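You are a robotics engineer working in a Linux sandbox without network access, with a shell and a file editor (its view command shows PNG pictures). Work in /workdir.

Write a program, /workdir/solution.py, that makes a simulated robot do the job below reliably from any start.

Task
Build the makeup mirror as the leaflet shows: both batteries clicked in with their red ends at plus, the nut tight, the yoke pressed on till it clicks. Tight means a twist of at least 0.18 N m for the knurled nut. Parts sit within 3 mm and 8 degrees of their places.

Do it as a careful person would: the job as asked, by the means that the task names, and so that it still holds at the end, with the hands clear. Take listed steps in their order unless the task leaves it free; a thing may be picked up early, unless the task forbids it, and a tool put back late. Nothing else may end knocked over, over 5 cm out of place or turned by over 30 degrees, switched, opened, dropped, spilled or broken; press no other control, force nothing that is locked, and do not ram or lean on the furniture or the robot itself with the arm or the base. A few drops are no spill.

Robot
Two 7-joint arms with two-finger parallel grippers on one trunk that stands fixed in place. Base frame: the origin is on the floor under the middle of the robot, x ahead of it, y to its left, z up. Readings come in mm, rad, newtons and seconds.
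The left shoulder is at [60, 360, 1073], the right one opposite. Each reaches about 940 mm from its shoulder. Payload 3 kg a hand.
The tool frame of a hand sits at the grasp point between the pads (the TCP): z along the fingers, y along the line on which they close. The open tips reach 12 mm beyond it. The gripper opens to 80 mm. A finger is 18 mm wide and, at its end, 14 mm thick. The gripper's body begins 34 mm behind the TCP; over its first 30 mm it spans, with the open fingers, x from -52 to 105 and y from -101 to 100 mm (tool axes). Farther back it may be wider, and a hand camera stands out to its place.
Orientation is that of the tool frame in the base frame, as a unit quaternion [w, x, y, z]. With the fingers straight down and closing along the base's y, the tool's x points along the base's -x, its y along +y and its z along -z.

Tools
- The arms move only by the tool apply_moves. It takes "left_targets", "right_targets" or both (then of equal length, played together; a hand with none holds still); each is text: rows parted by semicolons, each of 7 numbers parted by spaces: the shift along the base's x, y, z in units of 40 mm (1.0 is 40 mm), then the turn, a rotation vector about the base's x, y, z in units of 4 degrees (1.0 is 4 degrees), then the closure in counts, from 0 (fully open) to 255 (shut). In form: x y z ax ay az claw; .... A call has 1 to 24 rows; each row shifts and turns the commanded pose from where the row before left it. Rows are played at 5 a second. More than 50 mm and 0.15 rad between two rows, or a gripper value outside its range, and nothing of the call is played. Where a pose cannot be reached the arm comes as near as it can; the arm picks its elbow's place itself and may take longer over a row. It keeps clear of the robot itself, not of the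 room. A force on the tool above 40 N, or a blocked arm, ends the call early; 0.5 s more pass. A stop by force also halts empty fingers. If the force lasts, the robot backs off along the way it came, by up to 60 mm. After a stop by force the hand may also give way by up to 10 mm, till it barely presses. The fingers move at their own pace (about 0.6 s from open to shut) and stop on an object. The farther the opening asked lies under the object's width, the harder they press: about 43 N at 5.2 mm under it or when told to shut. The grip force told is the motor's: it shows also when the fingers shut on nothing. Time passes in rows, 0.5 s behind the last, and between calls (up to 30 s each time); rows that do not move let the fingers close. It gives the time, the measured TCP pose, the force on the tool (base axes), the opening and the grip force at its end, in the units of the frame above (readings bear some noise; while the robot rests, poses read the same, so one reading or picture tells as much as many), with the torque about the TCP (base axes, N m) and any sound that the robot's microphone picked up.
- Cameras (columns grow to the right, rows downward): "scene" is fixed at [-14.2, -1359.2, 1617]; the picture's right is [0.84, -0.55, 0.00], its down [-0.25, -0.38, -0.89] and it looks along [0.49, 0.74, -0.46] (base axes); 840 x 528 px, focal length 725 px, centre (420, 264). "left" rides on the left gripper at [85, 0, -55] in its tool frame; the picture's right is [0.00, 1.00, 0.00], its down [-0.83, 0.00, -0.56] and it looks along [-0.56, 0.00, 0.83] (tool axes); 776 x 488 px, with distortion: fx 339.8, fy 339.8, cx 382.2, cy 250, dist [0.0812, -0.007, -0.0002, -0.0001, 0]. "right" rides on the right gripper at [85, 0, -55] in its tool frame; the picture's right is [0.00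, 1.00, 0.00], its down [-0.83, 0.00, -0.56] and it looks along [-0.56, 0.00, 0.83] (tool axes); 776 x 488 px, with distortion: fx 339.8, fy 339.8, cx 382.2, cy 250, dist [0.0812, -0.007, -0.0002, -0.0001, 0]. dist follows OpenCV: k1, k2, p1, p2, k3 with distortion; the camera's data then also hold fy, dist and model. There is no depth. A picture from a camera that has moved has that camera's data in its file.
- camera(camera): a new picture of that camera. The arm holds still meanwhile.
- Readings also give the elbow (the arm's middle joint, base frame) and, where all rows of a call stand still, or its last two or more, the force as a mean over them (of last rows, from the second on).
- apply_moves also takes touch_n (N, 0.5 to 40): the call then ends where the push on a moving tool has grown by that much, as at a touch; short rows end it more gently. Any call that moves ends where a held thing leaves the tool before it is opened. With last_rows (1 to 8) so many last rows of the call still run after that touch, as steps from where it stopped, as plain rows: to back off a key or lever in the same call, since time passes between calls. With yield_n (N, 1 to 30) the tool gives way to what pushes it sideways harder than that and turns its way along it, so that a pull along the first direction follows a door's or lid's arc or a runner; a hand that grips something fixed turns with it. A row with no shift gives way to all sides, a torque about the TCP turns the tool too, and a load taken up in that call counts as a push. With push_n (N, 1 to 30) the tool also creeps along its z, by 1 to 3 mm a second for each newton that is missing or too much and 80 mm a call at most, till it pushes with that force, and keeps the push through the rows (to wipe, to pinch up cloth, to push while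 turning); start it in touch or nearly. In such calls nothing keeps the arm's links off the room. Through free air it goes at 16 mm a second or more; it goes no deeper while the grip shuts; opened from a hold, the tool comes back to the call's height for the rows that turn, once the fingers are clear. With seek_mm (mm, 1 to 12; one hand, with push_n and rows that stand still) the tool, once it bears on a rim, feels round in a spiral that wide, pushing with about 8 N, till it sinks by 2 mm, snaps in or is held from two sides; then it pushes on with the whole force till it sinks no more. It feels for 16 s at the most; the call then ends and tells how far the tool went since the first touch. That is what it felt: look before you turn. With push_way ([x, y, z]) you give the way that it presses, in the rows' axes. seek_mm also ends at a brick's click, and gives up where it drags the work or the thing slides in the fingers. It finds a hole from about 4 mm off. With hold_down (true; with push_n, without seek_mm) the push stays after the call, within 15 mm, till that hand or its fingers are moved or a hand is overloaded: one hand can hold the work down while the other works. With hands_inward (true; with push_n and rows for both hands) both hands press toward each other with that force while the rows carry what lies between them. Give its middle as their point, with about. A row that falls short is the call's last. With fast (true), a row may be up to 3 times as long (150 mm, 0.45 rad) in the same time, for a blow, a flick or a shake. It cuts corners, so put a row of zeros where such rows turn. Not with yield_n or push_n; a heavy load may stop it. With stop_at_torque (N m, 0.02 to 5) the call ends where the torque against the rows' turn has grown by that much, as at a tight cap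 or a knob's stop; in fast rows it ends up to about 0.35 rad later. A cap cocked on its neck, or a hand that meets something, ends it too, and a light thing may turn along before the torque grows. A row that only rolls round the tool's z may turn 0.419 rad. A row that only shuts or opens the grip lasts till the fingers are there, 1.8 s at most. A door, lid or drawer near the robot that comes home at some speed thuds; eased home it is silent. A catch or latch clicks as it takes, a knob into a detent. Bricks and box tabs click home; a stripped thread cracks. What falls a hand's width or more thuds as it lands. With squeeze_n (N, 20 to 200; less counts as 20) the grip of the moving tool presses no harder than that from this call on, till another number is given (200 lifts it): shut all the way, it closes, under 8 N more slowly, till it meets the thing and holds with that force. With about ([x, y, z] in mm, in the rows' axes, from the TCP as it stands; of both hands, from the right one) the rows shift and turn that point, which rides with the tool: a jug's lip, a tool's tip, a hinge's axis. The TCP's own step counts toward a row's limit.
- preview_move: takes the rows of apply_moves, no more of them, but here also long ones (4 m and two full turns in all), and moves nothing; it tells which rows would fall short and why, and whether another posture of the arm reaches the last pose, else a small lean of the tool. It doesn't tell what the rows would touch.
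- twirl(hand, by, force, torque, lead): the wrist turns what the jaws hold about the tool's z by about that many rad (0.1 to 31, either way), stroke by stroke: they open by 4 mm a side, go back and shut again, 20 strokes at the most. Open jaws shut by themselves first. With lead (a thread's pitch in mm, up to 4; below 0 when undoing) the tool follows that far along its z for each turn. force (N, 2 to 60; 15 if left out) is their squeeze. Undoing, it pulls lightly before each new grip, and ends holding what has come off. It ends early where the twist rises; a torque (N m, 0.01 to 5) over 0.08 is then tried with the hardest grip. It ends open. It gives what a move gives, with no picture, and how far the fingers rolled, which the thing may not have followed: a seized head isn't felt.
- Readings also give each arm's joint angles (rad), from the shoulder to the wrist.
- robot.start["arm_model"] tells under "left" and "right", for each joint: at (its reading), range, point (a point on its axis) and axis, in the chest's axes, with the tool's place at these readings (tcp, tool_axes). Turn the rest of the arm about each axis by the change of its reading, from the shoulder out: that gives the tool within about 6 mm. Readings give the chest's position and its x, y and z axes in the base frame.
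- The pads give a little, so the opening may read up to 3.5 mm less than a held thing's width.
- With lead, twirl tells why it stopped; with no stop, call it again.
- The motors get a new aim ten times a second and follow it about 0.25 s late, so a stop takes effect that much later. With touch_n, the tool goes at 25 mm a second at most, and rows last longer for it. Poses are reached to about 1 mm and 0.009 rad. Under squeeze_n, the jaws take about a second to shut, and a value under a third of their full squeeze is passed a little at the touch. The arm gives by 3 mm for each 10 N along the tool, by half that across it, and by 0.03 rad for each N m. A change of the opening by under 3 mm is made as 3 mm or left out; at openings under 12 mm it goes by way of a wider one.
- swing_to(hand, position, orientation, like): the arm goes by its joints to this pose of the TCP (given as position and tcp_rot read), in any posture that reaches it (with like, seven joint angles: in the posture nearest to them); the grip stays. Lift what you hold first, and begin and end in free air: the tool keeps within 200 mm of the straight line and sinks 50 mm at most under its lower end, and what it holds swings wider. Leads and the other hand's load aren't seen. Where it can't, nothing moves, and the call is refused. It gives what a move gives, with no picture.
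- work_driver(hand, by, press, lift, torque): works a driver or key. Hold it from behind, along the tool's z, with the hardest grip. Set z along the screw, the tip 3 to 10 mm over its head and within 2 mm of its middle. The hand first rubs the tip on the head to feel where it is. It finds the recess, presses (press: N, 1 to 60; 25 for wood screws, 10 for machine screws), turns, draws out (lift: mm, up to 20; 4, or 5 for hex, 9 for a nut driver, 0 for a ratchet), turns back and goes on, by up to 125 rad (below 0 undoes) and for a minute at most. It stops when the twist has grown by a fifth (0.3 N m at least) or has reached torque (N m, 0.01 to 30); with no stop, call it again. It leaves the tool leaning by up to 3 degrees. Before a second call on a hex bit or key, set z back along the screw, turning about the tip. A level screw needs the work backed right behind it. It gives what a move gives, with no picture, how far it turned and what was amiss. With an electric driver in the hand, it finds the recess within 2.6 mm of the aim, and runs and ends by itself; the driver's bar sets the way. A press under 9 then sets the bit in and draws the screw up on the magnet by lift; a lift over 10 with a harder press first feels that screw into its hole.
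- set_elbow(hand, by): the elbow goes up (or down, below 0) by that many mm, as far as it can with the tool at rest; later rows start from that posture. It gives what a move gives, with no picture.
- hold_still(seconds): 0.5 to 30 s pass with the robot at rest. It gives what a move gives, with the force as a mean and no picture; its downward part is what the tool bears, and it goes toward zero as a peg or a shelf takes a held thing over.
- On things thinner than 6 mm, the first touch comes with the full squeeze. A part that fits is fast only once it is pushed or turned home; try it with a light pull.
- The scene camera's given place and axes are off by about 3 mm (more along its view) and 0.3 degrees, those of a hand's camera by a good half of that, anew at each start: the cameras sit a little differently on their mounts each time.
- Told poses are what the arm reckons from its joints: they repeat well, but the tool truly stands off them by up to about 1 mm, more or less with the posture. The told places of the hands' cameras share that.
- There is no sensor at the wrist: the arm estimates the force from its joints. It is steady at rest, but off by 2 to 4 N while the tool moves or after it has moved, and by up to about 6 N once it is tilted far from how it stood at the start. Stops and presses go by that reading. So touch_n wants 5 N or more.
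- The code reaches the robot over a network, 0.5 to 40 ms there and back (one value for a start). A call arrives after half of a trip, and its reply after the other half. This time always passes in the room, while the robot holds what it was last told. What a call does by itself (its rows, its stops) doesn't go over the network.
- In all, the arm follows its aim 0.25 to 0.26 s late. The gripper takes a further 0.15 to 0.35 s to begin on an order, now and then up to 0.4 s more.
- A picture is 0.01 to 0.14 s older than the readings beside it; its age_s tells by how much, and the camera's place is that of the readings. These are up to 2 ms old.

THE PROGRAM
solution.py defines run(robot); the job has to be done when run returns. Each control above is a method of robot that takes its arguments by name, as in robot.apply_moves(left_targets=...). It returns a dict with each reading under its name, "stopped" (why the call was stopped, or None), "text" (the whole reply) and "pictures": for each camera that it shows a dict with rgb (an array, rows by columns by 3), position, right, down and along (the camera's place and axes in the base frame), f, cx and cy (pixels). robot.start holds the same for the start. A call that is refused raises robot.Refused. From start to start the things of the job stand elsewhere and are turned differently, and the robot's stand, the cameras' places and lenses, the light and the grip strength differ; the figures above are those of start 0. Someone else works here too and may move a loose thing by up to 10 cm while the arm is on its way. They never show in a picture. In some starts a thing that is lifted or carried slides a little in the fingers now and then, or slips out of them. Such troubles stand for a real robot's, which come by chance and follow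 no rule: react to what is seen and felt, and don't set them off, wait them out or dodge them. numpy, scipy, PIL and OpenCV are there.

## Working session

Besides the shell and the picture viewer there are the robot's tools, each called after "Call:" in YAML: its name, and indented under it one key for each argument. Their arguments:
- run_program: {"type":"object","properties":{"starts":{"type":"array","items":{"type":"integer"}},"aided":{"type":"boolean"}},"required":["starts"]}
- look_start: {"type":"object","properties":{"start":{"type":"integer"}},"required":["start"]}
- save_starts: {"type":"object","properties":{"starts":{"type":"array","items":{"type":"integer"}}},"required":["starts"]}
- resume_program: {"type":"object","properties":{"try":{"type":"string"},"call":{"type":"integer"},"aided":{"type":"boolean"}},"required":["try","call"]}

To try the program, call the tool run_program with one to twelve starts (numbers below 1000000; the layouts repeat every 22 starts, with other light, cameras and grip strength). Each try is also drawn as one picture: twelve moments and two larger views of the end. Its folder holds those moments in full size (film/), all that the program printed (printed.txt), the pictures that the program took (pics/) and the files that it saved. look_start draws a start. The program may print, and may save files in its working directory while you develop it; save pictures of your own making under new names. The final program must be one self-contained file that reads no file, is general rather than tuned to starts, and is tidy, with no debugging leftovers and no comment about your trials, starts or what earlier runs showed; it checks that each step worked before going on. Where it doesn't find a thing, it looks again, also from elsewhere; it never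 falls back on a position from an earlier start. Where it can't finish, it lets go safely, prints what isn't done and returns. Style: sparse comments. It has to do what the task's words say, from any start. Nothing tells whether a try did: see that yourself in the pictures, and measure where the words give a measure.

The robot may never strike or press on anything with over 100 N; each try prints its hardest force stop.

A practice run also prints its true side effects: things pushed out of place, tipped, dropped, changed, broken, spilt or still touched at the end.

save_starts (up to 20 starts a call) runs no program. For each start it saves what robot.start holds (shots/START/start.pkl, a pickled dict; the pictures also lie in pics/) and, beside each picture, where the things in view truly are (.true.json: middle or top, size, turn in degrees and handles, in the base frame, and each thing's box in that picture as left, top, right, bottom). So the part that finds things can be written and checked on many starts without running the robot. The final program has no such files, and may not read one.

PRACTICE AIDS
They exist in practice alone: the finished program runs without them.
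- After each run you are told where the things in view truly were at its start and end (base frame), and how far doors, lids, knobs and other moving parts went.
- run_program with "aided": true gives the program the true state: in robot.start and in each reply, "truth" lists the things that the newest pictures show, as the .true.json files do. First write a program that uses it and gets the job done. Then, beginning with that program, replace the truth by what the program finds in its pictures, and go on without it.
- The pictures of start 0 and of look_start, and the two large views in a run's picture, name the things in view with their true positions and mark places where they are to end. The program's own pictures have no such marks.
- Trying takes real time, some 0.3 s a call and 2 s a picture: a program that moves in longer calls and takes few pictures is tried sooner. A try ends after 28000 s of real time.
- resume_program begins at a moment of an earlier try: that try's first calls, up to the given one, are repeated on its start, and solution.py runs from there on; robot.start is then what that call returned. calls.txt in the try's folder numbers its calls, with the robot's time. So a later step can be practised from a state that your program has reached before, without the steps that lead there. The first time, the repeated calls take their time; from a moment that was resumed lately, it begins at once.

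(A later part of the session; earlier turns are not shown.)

```bash
cd /workdir; cat dev/src/a2_parts.py dev/src/b_arm.py
```

```text
# ---------------------------------------------------------------- finding the parts

def on_table(height, rotation=np.eye(3)):
    return frame((0, 0, TABLE + height), rotation)


def upright_ring(radius, y, angles):
    return [(radius * math.sin(a), y, radius * math.cos(a)) for a in np.radians(angles)]


@dataclass
class Stance:
    """A way for a thing to lie: the (colour, points) that show it, its pose at the origin, and the yaws and
    heights to try."""
    colours: list
    pose: np.ndarray
    yaws: range = range(1)
    lifts: tuple = (0,)


SHEET = frame((0, 0, 0), turn(X, -30))
LEAFLET = [Box((-211, 211), (0, 2), (0, 305))]
SOLIDS = {"leaflet": LEAFLET, "base": BASE, "head": HEAD, "yoke": YOKE, "cover": COVER, "battery": BATTERY, "nut": NUT,
          "column": COLUMN, "battery rest": [Box((-45, 45), (-40, 40), (-15, -7))],
          "yoke rest": [Box((-40, 40), (-40, 40), (-12, 0)), post(4, 0, 15)],
          "head rest": [Box((-85, 85), (-40, 40), (-73, -61))] + [Box((60 * s, 77 * s), (-9, 9), (-61, 5.5)) for s in SIDES]}
BATTERY_COLOURS = [("blue", grid_of(range(-20, 8, 6), 0, 0)), ("red", grid_of((15, 19, 22), 0, 0)),
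                   ("no blue", grid_of((-18, -6, 6), (-12, 12), 0))]
YOKE_COLOURS = [("copper", [yoke_arc(a) for a in range(-75, 76, 10)]), ("copper", ring(6, 18, 6)),
                ("copper", mirrored((74.5, 0, 90), (68, 7, 90), (62, 7, 90)))]
COVER_COLOURS = [("white", np.r_[ring(60, 24, 16), ring(35, 24, 8)]), ("no white", ring(80, 14, 16)),
                 ("no copper", ring(66, 20, 16)), ("white", ring(30, 24, 16))]
NUT_COLOURS = [("brass", ring(11, 12)), ("no brass", ring(22, 10))]
COLUMN_COLOURS = [("copper", np.r_[ring(8.8, 24, 8), ring(4, 6, 4)]), ("no copper", ring(19, 20))]
LAID_OUT = {
    "leaflet": Stance([("white", grid_of(range(-200, 201, 50), 0, (8, 40))), ("white", grid_of((-204, 204), 0, (8, 40))),
                       ("wood", grid_of(range(-200, 201, 25), -9, -5)), ("no white", grid_of((-220, 220), -2, (-3, 3)))],
                      on_table(0) @ SHEET, range(-135, -44, 2)),
    "base": Stance([("copper", ring(61.5, 16, 16)), ("white", ring(53, 16, 16)), ("no white", ring(70, 16))], on_table(0)),
    "head": Stance([("copper", upright_ring(58, 0, range(-70, 71, 14))), ("white", upright_ring(49, 8, range(0, 360, 20))),
                    ("no white", upright_ring(38, 8, range(0, 360, 30))), ("no wood", mirrored((66, 0, 7)))],
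                   on_table(73), range(0, 360, 5)),
    "yoke": Stance(YOKE_COLOURS + [("no copper", mirrored((18, 14, 16), (35, 14, 24), (48, 14, 34)))], on_table(12), range(0, 180, 3)),
    "cover": Stance(COVER_COLOURS, on_table(0)),
    "battery": Stance(BATTERY_COLOURS, on_table(15), range(0, 360, 10)),
    "nut": Stance(NUT_COLOURS + [("no white", ring(26, 10))], on_table(0)),
    "column": Stance(COLUMN_COLOURS + [("dark", ring(2, 24, 4)), ("no white", ring(26, 12))], on_table(0)),
}
ON_ITS_SIDE = turn(Y, 90)
FALLEN = {
    "base": [LAID_OUT["base"]],
    "head": [Stance(LAID_OUT["head"].colours, on_table(73), range(0, 360, 5), (0, 106)),
             Stance([("copper", upright_ring(56, 5, range(0, 360, 20))), ("white", upright_ring(49, 8, range(0, 360, 20))),
                     ("no white", upright_ring(38, 8, range(0, 360, 30))), ("brass", mirrored((64, 0, 3), (68, 0, -3)))],
                    on_table(8.2, turn(X, 90)), range(0, 180, 4), (0, 12))],
    "yoke": [Stance(LAID_OUT["yoke"].colours, on_table(0), range(0, 180, 3), (0, 12, 94)),
             Stance(YOKE_COLOURS + [("no copper", mirrored((18, 0, 32), (35, 0, 42), (25, 0, 2), (48, 0, 14), (45, 0, 75)))],
                    on_table(10.4, turn(X, 91)), range(0, 360, 3), (0, 12))],
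    "cover": [Stance(COVER_COLOURS, on_table(0), lifts=(0, 16))],
    "battery": [Stance(BATTERY_COLOURS, on_table(7), range(0, 360, 10), (0, 8, 16, 24))],
    "nut": [Stance(NUT_COLOURS, on_table(0), lifts=(0, 12, 40, 80, 90)),
            Stance([("brass", grid_of(0, (-11, -5, 5, 11), (3, 9))), ("no brass", grid_of(0, (-9, 0, 9), (-14, 26)))],
                   on_table(15.5, ON_ITS_SIDE), range(0, 180, 10))],
    "column": [Stance(COLUMN_COLOURS + [("no copper", ring(2, 24, 4))], on_table(0), lifts=(0, 12, 40, 55)),
               Stance([("copper", grid_of(-6, (-6, 0, 6), (3, 12, 21))), ("no copper", grid_of(0, (-17, 17), (3, 12, 21))),
                       ("no copper", grid_of(0, (-7, 0, 7), (-12, 37)))], on_table(10.8, ON_ITS_SIDE), range(0, 180, 10), (0, 12, 40))],
    "head rest": [Stance([("no wood", mirrored((78, 33, -61), (40, 33, -61), (0, 33, -61), (30, 0, -61))),
                          ("wood", mirrored((95, 25, -73), (60, 50, -73), (0, 50, -73)))], on_table(73), range(0, 180, 3))],
}
TILTED = {
    "head": [("copper", upright_ring(56, 4, range(0, 360, 20))), ("white", upright_ring(49, 8, range(0, 360, 20))),
             ("brass", mirrored((65, 0, 0)))],
    "yoke": [("copper", [yoke_arc(a) for a in range(-75, 76, 10)] + mirrored((68, 0, 75), (68, 0, 87), (4, 0, 4), (4, 0, 17)))],
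    "cover": [("white", np.r_[ring(62, 22), ring(62, 4), ring(35, 23, 6), ring(10, 37, 6)])],
    "battery": BATTERY_COLOURS[:2],
    "nut": [("brass", np.r_[ring(14, 2), ring(14, 10)])],
    "column": [("copper", np.r_[ring(9, 2), ring(9, 23)])],
}
SKINS = {name: np.concatenate([solid.skin(14 if name == "leaflet" else 6) for solid in solids if solid.solid])
         for name, solids in SOLIDS.items()}
ON_TABLE = np.array([4, 4, 0.8, 0.2, 0.2, 4])
ANYHOW = np.array([5, 5, 6, 8, 8, 8])
ROUND = ("cover", "column", "nut")
WHOLE_TABLE = (400, 1130), (-720, 480)


def upright_pivot(T):
    return frame(T[:3, 3])


def middle_of(name, T):
    return apply(T, SKINS[name].mean(0))


def levelled(name, T):
    """The same pose, rolled so that the y axis of a lying cylinder is level."""
    if name != "battery" and (name not in ROUND or abs(T[2, 2]) > 0.999):
        return T
    axis = T[:3, 0 if name == "battery" else 2]
    side = unit(np.cross(Z, axis))
    columns = [axis, side, np.cross(axis, side)] if name == "battery" else [np.cross(side, axis), side, axis]
    return frame(T[:3, 3], np.column_stack(columns))


def sightings(name, stances, views, area=WHOLE_TABLE, known=None):
    """The poses in which a thing seems to lie in an area, the likeliest first; also those in which it leans on known points."""
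    found = []
    for stance, lift in [(stance, lift) for stance in stances for lift in stance.lifts]:
        for score, T in detect(stance.colours, shifted(stance.pose, lift * Z), stance.yaws, views, area, 3):
            if score > 0.6:
                near = sorted(views, key=lambda view: norm(view.eye - T[:3, 3]))[:4]
                T, share = fit(SOLIDS[name], T, near, ON_TABLE, upright_pivot(T))
                found.append((score ** 2 * share, T))
    for score, T in detect_tilted(TILTED[name], views, area, known) if known and name in TILTED else ():
        T, share = fit(SOLIDS[name], T, views, ANYHOW, frame(middle_of(name, T)), 10)
        skin = apply(T, SKINS[name])
        if skin[:, 2].min() > TABLE - 4:
            found.append((score ** 2 * share * (0.8 if known.query(skin)[0].min() < 7 else 0.55), T))
    found.sort(key=lambda pair: -pair[0])
    log('sightings', name, ' '.join('%.2f %s z%.2f' % (m, f1(T[:3, 3]), T[2, 2]) for m, T in found[:4]))  #D
    poses = [T for merit, T in found if merit > 0.2]
    spots = np.array([middle_of(name, T)[:2] for T in poses])
    return [T for i, T in enumerate(poses) if (norm(spots[:i] - spots[i], axis=1) > 13).all()]


# ---------------------------------------------------------------- arms

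DOWN = np.diag([-1.0, 1.0, -1.0])
OPEN = 80.0
Posture = collections.namedtuple("Posture", "wrist forearm pin bend roll")


class Trouble(Exception):
    """A step did not go as planned."""


def hand(yaw, lean=0.0, roll=0.0):
    """Fingers down with the camera toward yaw + 180; lean raises the camera's side."""
    return turn(Z, yaw) @ turn(X, roll) @ turn(Y, lean) @ DOWN


def shifted(T, by):
    return frame(T[:3, 3] + by, T[:3, :3])


def lifted(T, by):
    """A hand pose drawn back as steeply as it can be without a finger crossing the gap between them."""
    return shifted(T, by * unit(Z - T[2, 1] * T[:3, 1]))


def spins(axis, angles):
    return [frame(rotation=turn(axis, angle)) for angle in angles]


def tilt_and_yaw(T):
    axis = np.cross(-Z, T[:3, 2])
    tilt = unit(axis) * math.atan2(norm(axis), -T[2, 2])
    return tilt, heading(-Rot.from_rotvec(-tilt).apply(T[:3, 0]))


def gap(A, B):
    return norm(A[:3, 3] - B[:3, 3]), norm(six_of(inv(A) @ B)[3:])


class Arm:
    def __init__(self, robot, side):
        self.robot, self.side, self.reading, self.opening = robot, side, robot.start, OPEN
        chest = frame(robot.start["chest position"], np.transpose(robot.start["chest axes"]))
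        self.shoulder = apply(chest, robot.start["arm_model"][side]["point"][0])
        model = robot.start["arm_model"][side]
        self.roll_range = np.sort(np.degrees(model["range"][6]) * np.dot(model["axis"][6], model["tool_axes"][2]))
        self.told_mount = inv(self.pose) @ camera_pose(robot.start["pictures"][side])
        self.mount, self.calibrated, self.wood, self.clicked = self.told_mount, False, None, False

    def read(self, name):
        return np.array(self.reading[f"{self.side}_{name}"], float)

    @property
    def pose(self):
        return frame(self.read("position"), Rot.from_quat(np.roll(self.read("tcp_rot"), -1)).as_matrix())

    @property
    def width(self):
        return float(self.read("grip_width"))

    def posture(self, T):
        """Estimates the wrist's centre, the directions of the forearm and the wrist's pin, and its bend and roll."""
        flange, z = apply(T, (0, 0, -207)), T[:3, 2]
        wrist = flange - 88 * unit(flange - self.shoulder)
        for _ in range(3):
            span = wrist - self.shoulder
            length = np.clip(norm(span), 100, 719)
            corner = math.degrees(math.acos((length ** 2 + 393 ** 2 - 327 ** 2) / (2 * length * 393)))
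            across_arm = unit(np.cross(Z, span))
            forearm = turn(across_arm, corner + 12) @ unit(span)
            pin = np.cross(forearm, z)
            sign = 1 if pin @ across_arm > -0.3 * norm(pin) else -1
            pin = sign * unit(pin)
            wrist = flange - 88 * np.cross(z, pin)
        bend = sign * math.degrees(math.acos(np.clip(forearm @ z, -1, 1)))
        roll = math.degrees(math.atan2(np.cross(pin, T[:3, 1]) @ z, pin @ T[:3, 1]))
        middle = self.roll_range.mean()
        return Posture(wrist, forearm, pin, bend, middle + wrap(roll - middle))

    def slack(self, T):
        """How far a pose lies inside the arm's reach; below 0 it is out of reach."""
        wrist, _, _, bend, roll = self.posture(T)
        # With the wrist nearly straight, the forearm takes over some of the roll.
        spare_roll = min(roll - self.roll_range[0], self.roll_range[1] - roll) - 5 + max(0, 25 - abs(bend))
        return min(714 - norm(wrist - self.shoulder), bend + 10, 3 * spare_roll)

    def route(self, start, goal, step=40.0, other_way=False):
        """Poses from start to goal, turning the way round that keeps the wrist in its range."""
        (tilt0, yaw0), (tilt1, yaw1) = tilt_and_yaw(start), tilt_and_yaw(goal)
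        radial0, radial1 = (heading(T[:3, 3] - self.shoulder) for T in (start, goal))
        wanted = radial1 - radial0 - (self.posture(goal).roll - self.posture(start).roll)
        swing = wrap(yaw1 - yaw0)
        if abs(swing) > 20:
            swing += 360 * round((wanted - swing) / 360)
        swing -= other_way * math.copysign(360, swing)
        shift = goal[:3, 3] - start[:3, 3]
        tilting = np.degrees(tilt1 - tilt0)
        angle = max(norm(tilting + swing * Rot.from_rotvec(tilt).apply(Z)) for tilt in (tilt0, tilt1))
        count = math.ceil(max(norm(shift) / step, max(angle, math.hypot(swing, norm(tilting))) / 8, 1))
        speeds = np.r_[0.3, 0.7, np.ones(count - 2), 0.7, 0.3] if count > 1 else np.ones(1)
        return [frame(start[:3, 3] + k * shift, Rot.from_rotvec(tilt0 + k * (tilt1 - tilt0)).as_matrix()
                      @ hand(yaw0 + k * swing)) for k in np.cumsum(speeds) / speeds.sum()]

    def rows(self, start, poses):
        claw = round(255 * (1 - self.opening / OPEN))
        for a, b in zip([start] + poses, poses):
            spin = Rot.from_matrix(b[:3, :3] @ a[:3, :3].T).as_rotvec(degrees=True)
            yield " ".join(f"{v:.4f}" for v in np.r_[(b[:3, 3] - a[:3, 3]) / 40, spin / 4]) + f" {claw}"

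    def misses(self, poses):
        """Asks the robot where along the poses the arm would fall short; counts from the end, which is 0."""
        poses = poses[::-math.ceil(len(poses) / 24)][::-1]
        try:
            text = self.robot.preview_move(**{f"{self.side}_targets": ";".join(self.rows(self.pose, poses))})["text"]
        except self.robot.Refused:
            return [0]
        listed = re.search(r"fall short: rows? ([\d, ]+)", text)
        if listed: log('preview', text[:200])  #D
        return [len(poses) - int(row) for row in re.findall(r"\d+", listed[1])] if listed else []

    def reaches(self, *goals, by=()):
        """Whether the arm would get to each of the goals in turn, after going by some poses."""
        poses = list(by)
        for goal in goals:
            poses += self.route(poses[-1] if poses else self.pose, goal)
            if 0 in self.misses(poses):
                return False
        return True

    def play(self, poses, **options):
        """Moves through the poses; gives why the robot stopped early, or None."""
        rows = list(self.rows(self.pose, poses))
        for i in range(0, len(rows), 24):
            self.reading = self.robot.apply_moves(**{f"{self.side}_targets": ";".join(rows[i:i + 24])}, **options)
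            self.clicked |= bool(re.search(r"^heard.*(snap|click)", self.reading["text"], re.M))
            if self.reading["stopped"]:
                break
        log_move(self, poses[-1], len(rows), options)  #D
        return self.reading["stopped"]

    def move(self, goal, step=40.0, **options):
        return self.play(self.route(self.pose, goal, step), **options)

    def go(self, goal, step=40.0, within=None, **options):
        """A move through free air."""
        for _ in range(3):
            stopped = self.move(goal, step, **options)
            if stopped:
                raise Trouble(stopped)
            distance, angle = gap(self.pose, goal)
            if distance < (within or 3) and angle < (within or 2):
                return
        if distance > 4 or angle > 3:
            raise Trouble("a pose was out of reach")

    def lower(self, depth, force=8, step=4.0):
        """Goes straight down till it touches something; tells whether it did."""
        return bool(self.move(shifted(self.pose, -depth * Z), step, touch_n=force))

    def rise(self, height, step=20.0):
        stopped = self.move(shifted(self.pose, height * Z), step)
        if stopped:
            raise Trouble(stopped)

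    def spin(self, degrees, step=20.0, **options):
        """Turns the downward hand about its own axis, anticlockwise from above."""
        count = math.ceil(abs(degrees) / step + 1e-6)
        speeds = np.r_[0.4, np.ones(count), 0.4]
        return self.play([self.pose @ spin for spin in spins(-Z, degrees * np.cumsum(speeds) / speeds.sum())], **options)

    def seek(self):
        """Feels round for the hole under a part that bears on a rim."""
        self.play([self.pose] * 3, push_n=10, seek_mm=6, push_way=[0, 0, -1])

    def press(self):
        """Presses straight down, harder each time, till something has clicked; tells whether it has."""
        for force, step in ((24, 1.2), (32, 1.2), (39, 1.2), (39, 2.5), (39, 4)):
            if not self.clicked:
                self.lower(22, force, step)
        return self.clicked

    def jaws(self, opening):
        self.opening = opening
        self.play([self.pose] * 2)
        return self.width

    def view_of(self, picture):
        tool = camera_pose(picture) @ inv(self.told_mount)
        return View(picture, tool @ self.mount, tool, [(fingers(self.width), tool)], self.wood)

    def look(self):
        view = self.view_of(self.robot.camera(camera=self.side)["pictures"][self.side])
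        note_view(view, self)  #D
        return view

    def calibrate(self, picture):
        """Corrects the camera's mount by where the open fingers show in a picture."""
        camera = camera_pose(picture)
        tool = camera @ inv(self.told_mount)
        seen, share = fit(PADS, tool, [View(picture, camera, tool)], np.array([1.5, 1.5, 2.5, 0.15, 0.15, 0.15]), camera, 30)
        log('calib', self.side, f2(six_of(inv(tool) @ seen)), '%.2f' % share)  #D
        if share > 0.65:
            self.mount, self.calibrated = inv(seen) @ camera, True
```

```bash
cd /workdir; cat dev/src/a_vision.py
```

```text
import collections
import functools
import itertools
import math
import re
from dataclasses import dataclass

import cv2
import numpy as np
from scipy import ndimage
from scipy.spatial import cKDTree
from scipy.spatial.transform import Rotation as Rot

X, Y, Z = np.eye(3)
SIDES = (-1, 1)
TABLE = 740.0
inv = np.linalg.inv
norm = np.linalg.norm


# ---------------------------------------------------------------- geometry

def turn(axis, degrees):
    return Rot.from_rotvec(np.radians(degrees) * np.asarray(axis, float)).as_matrix()


def frame(position=(0, 0, 0), rotation=np.eye(3)):
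    T = np.eye(4)
    T[:3, :3], T[:3, 3] = rotation, position
    return T


def nudge(six):
    return frame(six[:3], Rot.from_rotvec(six[3:], degrees=True).as_matrix())


def six_of(T):
    return np.r_[T[:3, 3], Rot.from_matrix(T[:3, :3]).as_rotvec(degrees=True)]


def apply(T, points):
    return np.asarray(points, float) @ T[:3, :3].T + T[:3, 3]


def unit(v):
    return v / np.maximum(norm(v, axis=-1, keepdims=True), 1e-9)


def wrap(degrees):
    return (degrees + 180) % 360 - 180


def heading(v):
    return math.degrees(math.atan2(v[1], v[0]))


def line(a, b, spacing):
    a, b = np.asarray(a, float), np.asarray(b, float)
    n = max(2, round(norm(b - a) / spacing))
    share = (np.arange(n) + 1) / (n + 1)
    return a + share[:, None] * (b - a), np.tile(unit(b - a), (n, 1))


def ring(radius, height, count=12):
    angle = np.arange(count) * 2 * np.pi / count
    return np.c_[radius * np.cos(angle), radius * np.sin(angle), np.full(count, height)]


def mirrored(*points):
    return [(s * x, t * y, z) for x, y, z in points for s in SIDES for t in (SIDES if y else (1,))]


def grid_of(xs, ys, zs):
    return np.stack(np.meshgrid(xs, ys, zs), -1).reshape(-1, 3).astype(float)


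class Stroke:
    solid = False

    def __init__(self, a, b):
        self.a, self.b = a, b

    def edges(self, eye, spacing):
        yield line(self.a, self.b, spacing)

    def raised(self, height):
        return Stroke(self.a + height * Z, self.b + height * Z)


class Cylinder:
    """Its shown edges are among the end circles (a, b) and the sides (s)."""

    def __init__(self, a, b, radius, shown="abs", solid=True):
        self.a, self.b = np.array(a, float), np.array(b, float)
        self.radius, self.shown, self.solid = radius, shown, solid
        self.length = norm(self.b - self.a)
        self.axis = (self.b - self.a) / self.length

    def edges(self, eye, spacing):
        away = eye - self.a
        away = away - (away @ self.axis) * self.axis
        e1 = unit(away)
        e2 = np.cross(self.axis, e1)
        count = int(np.clip(2 * np.pi * self.radius / spacing, 12, 120))
        angle = np.linspace(0, 2 * np.pi, count, endpoint=False)[:, None]
        cos, sin = np.cos(angle), np.sin(angle)
        for key, end in (("a", self.a), ("b", self.b)):
            if key in self.shown:
                yield end + self.radius * (cos * e1 + sin * e2), cos * e2 - sin * e1
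        if "s" in self.shown and self.radius < 0.8 * norm(away):
            near = self.radius / norm(away)
            for side in SIDES:
                offset = self.radius * (near * e1 + side * math.sqrt(1 - near ** 2) * e2)
                yield line(self.a + offset, self.b + offset, spacing)

    def raised(self, height):
        return Cylinder(self.a + height * Z, self.b + height * Z, self.radius, self.shown, self.solid)

    def skin(self, spacing):
        e1 = unit(np.cross(self.axis, (0.6, 0.7, 0.3)))
        spokes = np.concatenate([ring(r, 0, max(6, round(2 * np.pi * r / spacing)))
                                 for r in np.arange(self.radius, 0, -2 * spacing)])
        spokes = spokes[:, :2] @ [e1, np.cross(self.axis, e1)]
        return np.concatenate([spokes + middle for middle in np.linspace(self.a, self.b, 2 + int(self.length / spacing))])

    def span(self, origin, rays, shrink):
        origin = origin - self.a
        height, climb = origin @ self.axis, rays @ self.axis + 1e-9
        o, d = origin - height * self.axis, rays - climb[:, None] * self.axis
        dd, od = (d * d).sum(1) + 1e-9, d @ o
        half = np.sqrt(np.maximum(od ** 2 - dd * (o @ o - (self.radius - shrink) ** 2), 0))
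        ends = np.sort([(shrink - height) / climb, (self.length - shrink - height) / climb], axis=0)
        return np.maximum((-od - half) / dd, ends[0]), np.minimum((-od + half) / dd, ends[1])


class Box:
    """Its shown edges are those along the named axes."""

    def __init__(self, xs, ys, zs, shown="xyz", solid=True):
        self.limits, self.shown, self.solid = np.sort(np.array([xs, ys, zs], float)), shown, solid

    def edges(self, eye, spacing):
        for axis, key in enumerate("xyz"):
            i, j = (axis + 1) % 3, (axis + 2) % 3
            for u in self.limits[i] if key in self.shown else ():
                for v in self.limits[j]:
                    ends = np.zeros((2, 3))
                    ends[:, axis], ends[:, i], ends[:, j] = self.limits[axis], u, v
                    yield line(*ends, spacing)

    def raised(self, height):
        return Box(*(self.limits + height * Z[:, None]), self.shown, self.solid)

    def skin(self, spacing):
        return grid_of(*[np.linspace(low, high, 2 + int((high - low) / spacing)) for low, high in self.limits])

    def span(self, origin, rays, shrink):
        t = np.sort([(self.limits[:, 0] + shrink - origin) / (rays + 1e-9),
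                     (self.limits[:, 1] - shrink - origin) / (rays + 1e-9)], axis=0)
        return t[0].max(1), t[1].min(1)


def post(radius, low, high, shown="abs"):
    return Cylinder((0, 0, low), (0, 0, high), radius, shown)


def circle(radius, height):
    return Cylinder((0, 0, height - 1), (0, 0, height), radius, "b", solid=False)


def hidden(solids, T, eye, points, shrink):
    origin = apply(inv(T), eye)
    rays = apply(inv(T), points) - origin
    blocked = np.zeros(len(points), bool)
    for solid in solids:
        if solid.solid:
            enter, leave = solid.span(origin, rays, shrink)
            blocked |= (leave > np.maximum(enter, 0)) & (enter < 1)
    return blocked


def outline(solids, eye, spacing):
    points, tangents = map(np.concatenate, zip(*[edge for solid in solids for edge in solid.edges(eye, spacing)]))
    seen = ~hidden(solids, np.eye(4), eye, points, 0.25)
    return points[seen], tangents[seen]


def fingers(width):
    steps = ((9.5, 0, 15, -9, 12), (10, 8, 20, -19, -9), (11, 9, 27, -45, -19))
    return [Box((-half, half), (side * (width / 2 + inner), side * (width / 2 + outer)), (low, high), "")
            for side in SIDES for half, inner, outer, low, high in steps]


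# ---------------------------------------------------------------- pictures

def camera_pose(picture):
    axes = np.column_stack([picture[key] for key in ("right", "down", "along")])
    return frame(picture["position"], Rot.from_matrix(axes).as_matrix())


class View:
    """A hand camera's picture. pose is the camera's, tool the hand's; cover lists what blocks the view."""

    def __init__(self, picture, pose, tool, cover=(), wood=None):
        self.picture, self.pose, self.tool, self.cover, self.wood = picture, pose, tool, list(cover), wood
        self.eye = pose[:3, 3]
        r, g, b = cv2.split(cv2.GaussianBlur(picture["rgb"].astype(np.float32), (0, 0), 0.7))
        self.tones = cv2.merge([(r + g + b) / 3, r - g, g - b])

    def colours(self):
        return colour_maps(self.picture["rgb"], wood_colour(self) if self.wood is None else self.wood)

    def project(self, points):
        picture = self.picture
        local = apply(inv(self.pose), points)
        x, y = np.moveaxis(np.clip(local[..., :2] / np.maximum(local[..., 2:], 1), -2, 2), -1, 0)
        k1, k2, p1, p2, k3 = picture["dist"]
        r = x * x + y * y
        gain = 1 + r * (k1 + r * (k2 + r * k3))
        return np.stack([picture["f"] * (x * gain + 2 * p1 * x * y + p2 * (r + 2 * x * x)) + picture["cx"],
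                         picture["fy"] * (y * gain + 2 * p2 * x * y + p1 * (r + 2 * y * y)) + picture["cy"]], -1)

    def sees(self, points, margin=4):
        pixels = self.project(points)
        seen = ((pixels > margin) & (pixels < np.array(self.tones.shape[1::-1]) - margin)).all(1)
        for solids, T in self.cover:
            seen &= ~hidden(solids, T, self.eye, points, -1)
        return seen

    def sample(self, colour, points):
        """The mean of a colour map over those of the points that are in sight."""
        seen = self.sees(points)
        if not seen.any():
            return 0.0
        return float(cv2.remap(self.colours[colour], np.float32(self.project(points[seen]))[None], None, cv2.INTER_LINEAR).mean())

    def lookup(self, grid):
        """Pixels for a grid of points, and weights that favour near, unblocked sight."""
        coarse = grid[::3, ::3].reshape(-1, 3)
        weight = self.sees(coarse) * (400 / norm(coarse - self.eye, axis=1)) ** 3
        weight = weight.reshape(grid[::3, ::3].shape[:2]).repeat(3, 0).repeat(3, 1)[:grid.shape[0], :grid.shape[1]]
        return np.float32(self.project(grid)), np.float32(weight)

    def profiles(self, pixels, normals, offsets):
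        """Edge strength across each pixel, at the given offsets along its normal."""
        along = normals[:, ::-1] * (1, -1)
        ends = np.r_[offsets[0] - 1, offsets[0] - 0.5, offsets, offsets[-1] + 0.5, offsets[-1] + 1]
        spots = pixels[:, None] + ends[:, None] * normals[:, None]
        rows = [cv2.remap(self.tones, np.float32(spots + k * along[:, None]), None, cv2.INTER_CUBIC,
                          borderMode=cv2.BORDER_REPLICATE) for k in (-1.3, 0, 1.3)]
        mean = sum(rows) / 3
        across = norm(mean[:, 3:-1] - mean[:, 1:-3], axis=2)
        askew = norm(rows[2] - rows[0], axis=2)[:, 2:-2] / 2.6
        return across, np.maximum(across - askew, 0)


def edge_terms(solids, T, pivot, view, reach):
    """Edge strengths across a model's visible outline, and how a nudge of the pivot moves that outline."""
    eye = apply(inv(T), view.eye)
    points, tangents = outline(solids, eye, norm(eye) / 90)
    points, tangents = apply(T, points), tangents @ T[:3, :3].T
    pixels = view.project(points)
    ahead = view.project(points + 0.1 * tangents) - pixels
    keep = view.sees(points) & (norm(ahead, axis=1) * norm(points - view.eye, axis=1) > 6)
    if not keep.any():
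        return None
    points, pixels, normals = points[keep], pixels[keep], unit(ahead[keep])[:, ::-1] * (1, -1)
    moves = [view.project(apply(pivot @ nudge(step) @ inv(pivot), points)) - pixels for step in 0.1 * np.eye(6)]
    slopes = np.stack([(move * normals).sum(1) * 10 for move in moves], 1)
    trust = np.minimum(1, norm(points - view.eye, axis=1) / 100) ** 3
    return (slopes, trust, *view.profiles(pixels, normals, np.arange(-reach, reach + 0.1, 0.5)))


def nearest_edges(across, clean, reach):
    offsets = np.arange(-reach, reach + 0.1, 0.5)[1:-1]
    before, middle, after = across[:, :-2], across[:, 1:-1], across[:, 2:]
    peaks = (middle >= before) & (middle > after)
    strength = clean[:, 1:-1] ** 2 / (clean[:, 1:-1] ** 2 + 4.0 ** 2) * peaks
    pick = np.arange(len(across)), (strength * np.exp(-(offsets / reach) ** 2)).argmax(1)
    bend = np.minimum(before[pick] - 2 * middle[pick] + after[pick], -1e-6)
    return offsets[pick[1]] + np.clip(0.25 * (before[pick] - after[pick]) / bend, -0.5, 0.5), strength[pick]


def best_nudge(slopes, clean, reach, spread):
    """A seeded random search for the nudge that puts most of the outline on edges."""
    rows, dice = np.arange(len(slopes)), np.random.default_rng(0)
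    size = np.minimum(spread, 0.4 * reach / np.maximum(np.sqrt((slopes ** 2).mean(0)), 1e-3))
    leaders = np.zeros((1, 6))
    for scale in (1, 0.4, 0.2, 0.1):
        merit = clean / (clean + 8)
        merit = cv2.GaussianBlur(merit, (0, 0), 1 + 0.2 * reach * scale, sigmaY=0.1)
        merit[:, [0, -1]] = 0
        trials = np.resize(leaders, (1200, 6))
        trials[len(leaders):] += scale * size * dice.normal(size=(1200 - len(leaders), 6))
        columns = np.clip(np.rint(2 * (trials @ slopes.T + reach)), 0, merit.shape[1] - 1).astype(int)
        scores = merit[rows, columns].mean(1) - 0.002 * ((trials / spread) ** 2).sum(1)
        leaders = trials[np.argsort(-scores)[:12]]
    return leaders[0]


def fit(solids, T, views, spread, pivot=None, search=8):
    """Lays a model's edges on those in the pictures. spread is the doubt (mm, degrees) in the pivot's axes.

    Gives the pose and the share of the visible outline that lies on edges."""
    pivot = T if pivot is None else pivot
    spread = np.maximum(spread, 1e-3)
    grip, total, share = inv(pivot) @ T, np.zeros(6), 0.0
    for stage, reach in enumerate((search, 3, 2.5, 2, 2)):
        moved = pivot @ nudge(total)
        terms = [edge_terms(solids, moved @ grip, moved, view, reach) for view in views]
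        terms = [term for term in terms if term is not None]
        if sum(len(term[0]) for term in terms) < 12:
            return T, 0.0
        slopes, trust, across, clean = map(np.concatenate, zip(*terms))
        if stage == 0:
            total = best_nudge(slopes, clean, reach, spread) if search > 3 else total
            continue
        gaps, strength = nearest_edges(across, clean, reach)
        step = np.zeros(6)
        for soft in (0.7 * reach, 0.4 * reach, 0.3 * reach):
            weights = trust * strength / (1 + ((gaps - slopes @ step) / soft) ** 2) ** 2
            step = np.linalg.solve(slopes.T * weights @ slopes + np.diag(spread ** -2.0),
                                   slopes.T @ (weights * gaps) - total / spread ** 2)
        total = total + step
        share = np.mean(strength * np.exp(-(gaps - slopes @ step) ** 2 / 2))
    return pivot @ nudge(total) @ grip, share


PADS = [Stroke((x0, side * y0, z0), (x1, side * y1, z1)) for side in SIDES for x0, y0, z0, x1, y1, z1 in (
    (9, 49.3, 9, 9, 49.35, -5), (9, 41, 10.4, 9, 48, 10.4), (9, 47.9, -5, -9, 48.3, -4.6),
    (-9, 48, -4.4, -9, 40.5, -4.2), (-9, 40.2, -4, -9, 40.15, 1.5), (9, 54.25, 9, 9, 54.25, -5))]


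def yoke_arc(degrees):
    a = math.radians(degrees)
    return np.array([67.7 * math.sin(a), 0, -66 * math.cos(a)]) * (1 - 0.022 * math.sin(2 * a) ** 2) + 79.5 * Z


def across(radius, half, shown="abs", solid=True):
    return Cylinder((0, -half, 0), (0, half, 0), radius, shown, solid)


SLOT = 27.0
ROD = [post(5.4, 16, 76, "s"), post(5.9, 76, 92, "s"), post(5, 92, 94, "")]
BLADE = [Box((-4.35, 4.35), (-2.35, 2.35), (94, 108))]
HOLDERS = [solid for y in (-SLOT, SLOT) for s in SIDES for solid in (
    Box((26 * s, 29.5 * s), (y - 9, y + 9), (16, 30.7), "y"),
    Box((17 * s, 23 * s), (y + 7.5, y + 10.4), (16, 27.2), "x"),
    Box((17 * s, 23 * s), (y - 7.5, y - 10.4), (16, 27.2), "x"),
    Stroke((34, y + 0.8 * s, 16), (43.5, y + 0.8 * s, 16)),
    Stroke((38.7 + 0.8 * s, y - 4.8, 16), (38.7 + 0.8 * s, y + 4.8, 16)))]
BASE = [post(64.8, 0, 15.7, "b"), circle(57.7, 16)] + HOLDERS + ROD + BLADE
BATTERY = [Cylinder((-24.5, 0, 0), (11.5, 0, 0), 7), Cylinder((11.5, 0, 0), (24, 0, 0), 7, "bs")]
COVER = [post(64.8, 0, 24, "ab"), post(13.7, 24, 38.8, "bs"), circle(6.2, 38.8)]
COLUMN = [post(10.92, 0.6, 24.3)] + [circle(r, 12.45 + s * h) for s in SIDES for r, h in ((6.11, 11.65), (7.23, 12.5), (10.45, 12.5))]
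NUT = [post(15.55, 0, 11.9, "ab"), circle(6.2, 11.9), circle(7.5, 0)]
YOKE = [post(10.45, 0.3, 20.7)] + [solid for s in SIDES for solid in (
    Box((60.2 * s, 76 * s), (-8.45, 8.45), (72.5, 91.3), "xz"), Stroke((76 * s, -8, 91.3), (76 * s, 8, 91.3)),
    *[Cylinder(yoke_arc(s * a), yoke_arc(s * (a + 10)), 4.06, "s") for a in range(5, 80, 10)])]
HEAD = [across(57.8, 5), across(53.75, 8.2, "ab"), across(43.6, 8.2, "ab", solid=False)] + [
    Box((56 * s, 71.6 * s), (-3.8, 3.8), (-7.3, 7.3)) for s in SIDES]


def ramp(values, low, high):
    return np.clip((values - low) / (high - low), 0, 1)


def wood_colour(view):
    x, y = np.mgrid[520:900:8, -620:340:8]
    points = np.c_[x.ravel(), y.ravel(), np.full(x.size, TABLE)]
    u, v = view.project(points[view.sees(points)]).astype(int).T
    colours = view.picture["rgb"][v, u].astype(float)
    warmth = (colours[:, 0] + 4) / (colours[:, 2] + 4)
    return np.median(colours[warmth > 0.8 * np.percentile(warmth, 90)], 0)


def colour_maps(rgb, wood):
    """How much each pixel looks like each material, judged against the table's wood."""
    smooth = cv2.GaussianBlur(rgb.astype(np.float32), (0, 0), 0.8)
    r, g, b = cv2.split(np.log((smooth + 4) / np.float32(wood + 4)))
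    hue, warmth = r - 2 * g + b, (r - b) / 2
    plain = ramp(warmth, -0.14, -0.22) * ramp(hue, 0.2, 0.1)
    maps = dict(copper=ramp(hue, 0.05, 0.12) * ramp(hue, 0.6, 0.4) * ramp(warmth, -0.25, -0.15),
                brass=ramp(hue, -0.08, -0.16), blue=ramp(g - b, -0.45, -0.65) * ramp(r - g, 0, -0.25),
                red=ramp(hue, 0.3, 0.6) * ramp(r - g, -0.1, 0.15), white=plain * ramp(g, 0.4, 0.6),
                grey=plain * ramp(g, 0.7, 0.55), dark=ramp(g, -0.2, -0.6),
                wood=ramp(abs(hue), 0.1, 0.05) * ramp(warmth, -0.16, -0.08))
    maps.update({"no " + name: 1 - values for name, values in maps.items()})
    return maps


def detect(probes, stance, yaws, views, area, cell, count=3):
    """Slides a pattern of (colour, points) over an area; gives the best (score, pose) pairs."""
    probes = [(colour, apply(stance, points)) for colour, points in probes]
    pad = int(max(norm(points[:, :2], axis=1).max() for _, points in probes) / cell) + 2
    xs, ys = (np.arange(low - pad * cell, high + pad * cell, cell) for low, high in area)
    grid = np.stack(np.meshgrid(xs, ys, [0.0], indexing="ij"), -1)[:, :, 0]
    shape = len(xs) - 2 * pad, len(ys) - 2 * pad

    @functools.cache
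    def lookups(height):
        return [view.lookup(grid + height * Z) for view in views]

    @functools.cache
    def layer(colour, height):
        total = sum(weight * cv2.remap(view.colours[colour], pixels, None, cv2.INTER_LINEAR)
                    for view, (pixels, weight) in zip(views, lookups(height)))
        return (total + 0.004) / (sum(weight for _, weight in lookups(height)) + 0.01)

    best, best_yaw = np.zeros(shape, np.float32), np.zeros(shape)
    for yaw in yaws:
        score = np.ones(shape, np.float32)
        for colour, points in probes:
            total = np.zeros(shape, np.float32)
            for x, y, z in points @ turn(Z, yaw).T:
                i, j = pad + round(x / cell), pad + round(y / cell)
                total += layer(colour, 2 * round(z / 2))[i:i + shape[0], j:j + shape[1]]
            score *= total / len(points)
        best_yaw[score > best] = yaw
        best = np.maximum(best, score)
    found = []
    for _ in range(count):
        i, j = np.unravel_index(best.argmax(), shape)
        pose = frame((xs[i + pad], ys[j + pad], 0), turn(Z, best_yaw[i, j])) @ stance
        found.append((float(best[i, j]) ** (1 / len(probes)), pose))
        cv2.circle(best, (int(j), int(i)), int(20 / cell), 0, -1)
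    return found


def carve(colours, views, area, known, cell=3):
    """A grid over an area, and for each colour the cells that show it and lie off the known points."""
    grid = np.stack(np.meshgrid(*[np.arange(*limits, cell) for limits in (*area, (TABLE, TABLE + 51 * cell))], indexing="ij"), -1)
    lookups = [view.lookup(grid.reshape(len(grid), -1, 3)) for view in views]
    seen = sum(weight > 0 for _, weight in lookups).reshape(grid.shape[:3])

    def votes(colour):
        return sum((weight > 0) * cv2.remap(view.colours[colour], pixels, None, cv2.INTER_LINEAR)
                   for view, (pixels, weight) in zip(views, lookups)).reshape(seen.shape)

    possible = (votes("wood") < 0.7) & (seen > 1)
    shapes = [possible & (votes(colour) > 0.45 * seen + 0.2) for colour in colours]
    for shape in shapes:
        shape[shape] = known.query(grid[shape], distance_upper_bound=6)[0] > 5
    return grid, shapes


def detect_tilted(probes, views, area, known, count=8, cell=3):
    """A seeded random search for a pattern of (colour, points) at any tilt; gives the best (score, pose) pairs."""
    grid, shapes = carve([colour for colour, _ in probes], views, area, known, cell)
    if not all(shape.any() for shape in shapes):
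        return []
    fields = [ndimage.distance_transform_edt(~shape, cell) for shape in shapes]
    middle = np.mean(probes[0][1], 0)
    patterns = [points - middle for _, points in probes]

    def misfit(turns, places, scale):
        cells = [(points @ turns.as_matrix().transpose(0, 2, 1) + places[:, None] - grid[0, 0, 0]) / cell for points in patterns]
        gaps = [ndimage.map_coordinates(field, np.moveaxis(at, -1, 0), order=1, cval=50) for field, at in zip(fields, cells)]
        return np.mean([(gap ** 2 / (gap ** 2 + scale ** 2)).mean(1) for gap in gaps], 0)

    dice, size = np.random.default_rng(0), norm(patterns[0], axis=1).max()
    turns = Rot.random(8000, dice)
    places = dice.choice(grid[shapes[0]], len(turns)) - turns.apply(dice.choice(patterns[0], len(turns)))
    for scale in (20, 12, 7, 4, 2.5):
        costs = misfit(turns, places, scale)
        for _ in range(14):
            steps = 0.5 * scale * dice.random((len(turns), 1)) * dice.normal(size=(2, len(turns), 3))
            new_turns, new_places = Rot.from_rotvec(1.5 * steps[0] / size) * turns, places + steps[1]
            new_costs = misfit(new_turns, new_places, scale)
            better = (new_costs < costs)[:, None]
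            turns = Rot.from_quat(np.where(better, new_turns.as_quat(), turns.as_quat()))
            places, costs = np.where(better, new_places, places), np.minimum(new_costs, costs)
        best = np.argsort(costs)[:len(costs) // 3]
        turns, places, costs = turns[best], places[best], costs[best]
    return [(1 - cost, frame(place - R @ middle, R)) for cost, place, R in zip(costs[:count], places, turns.as_matrix())]
```

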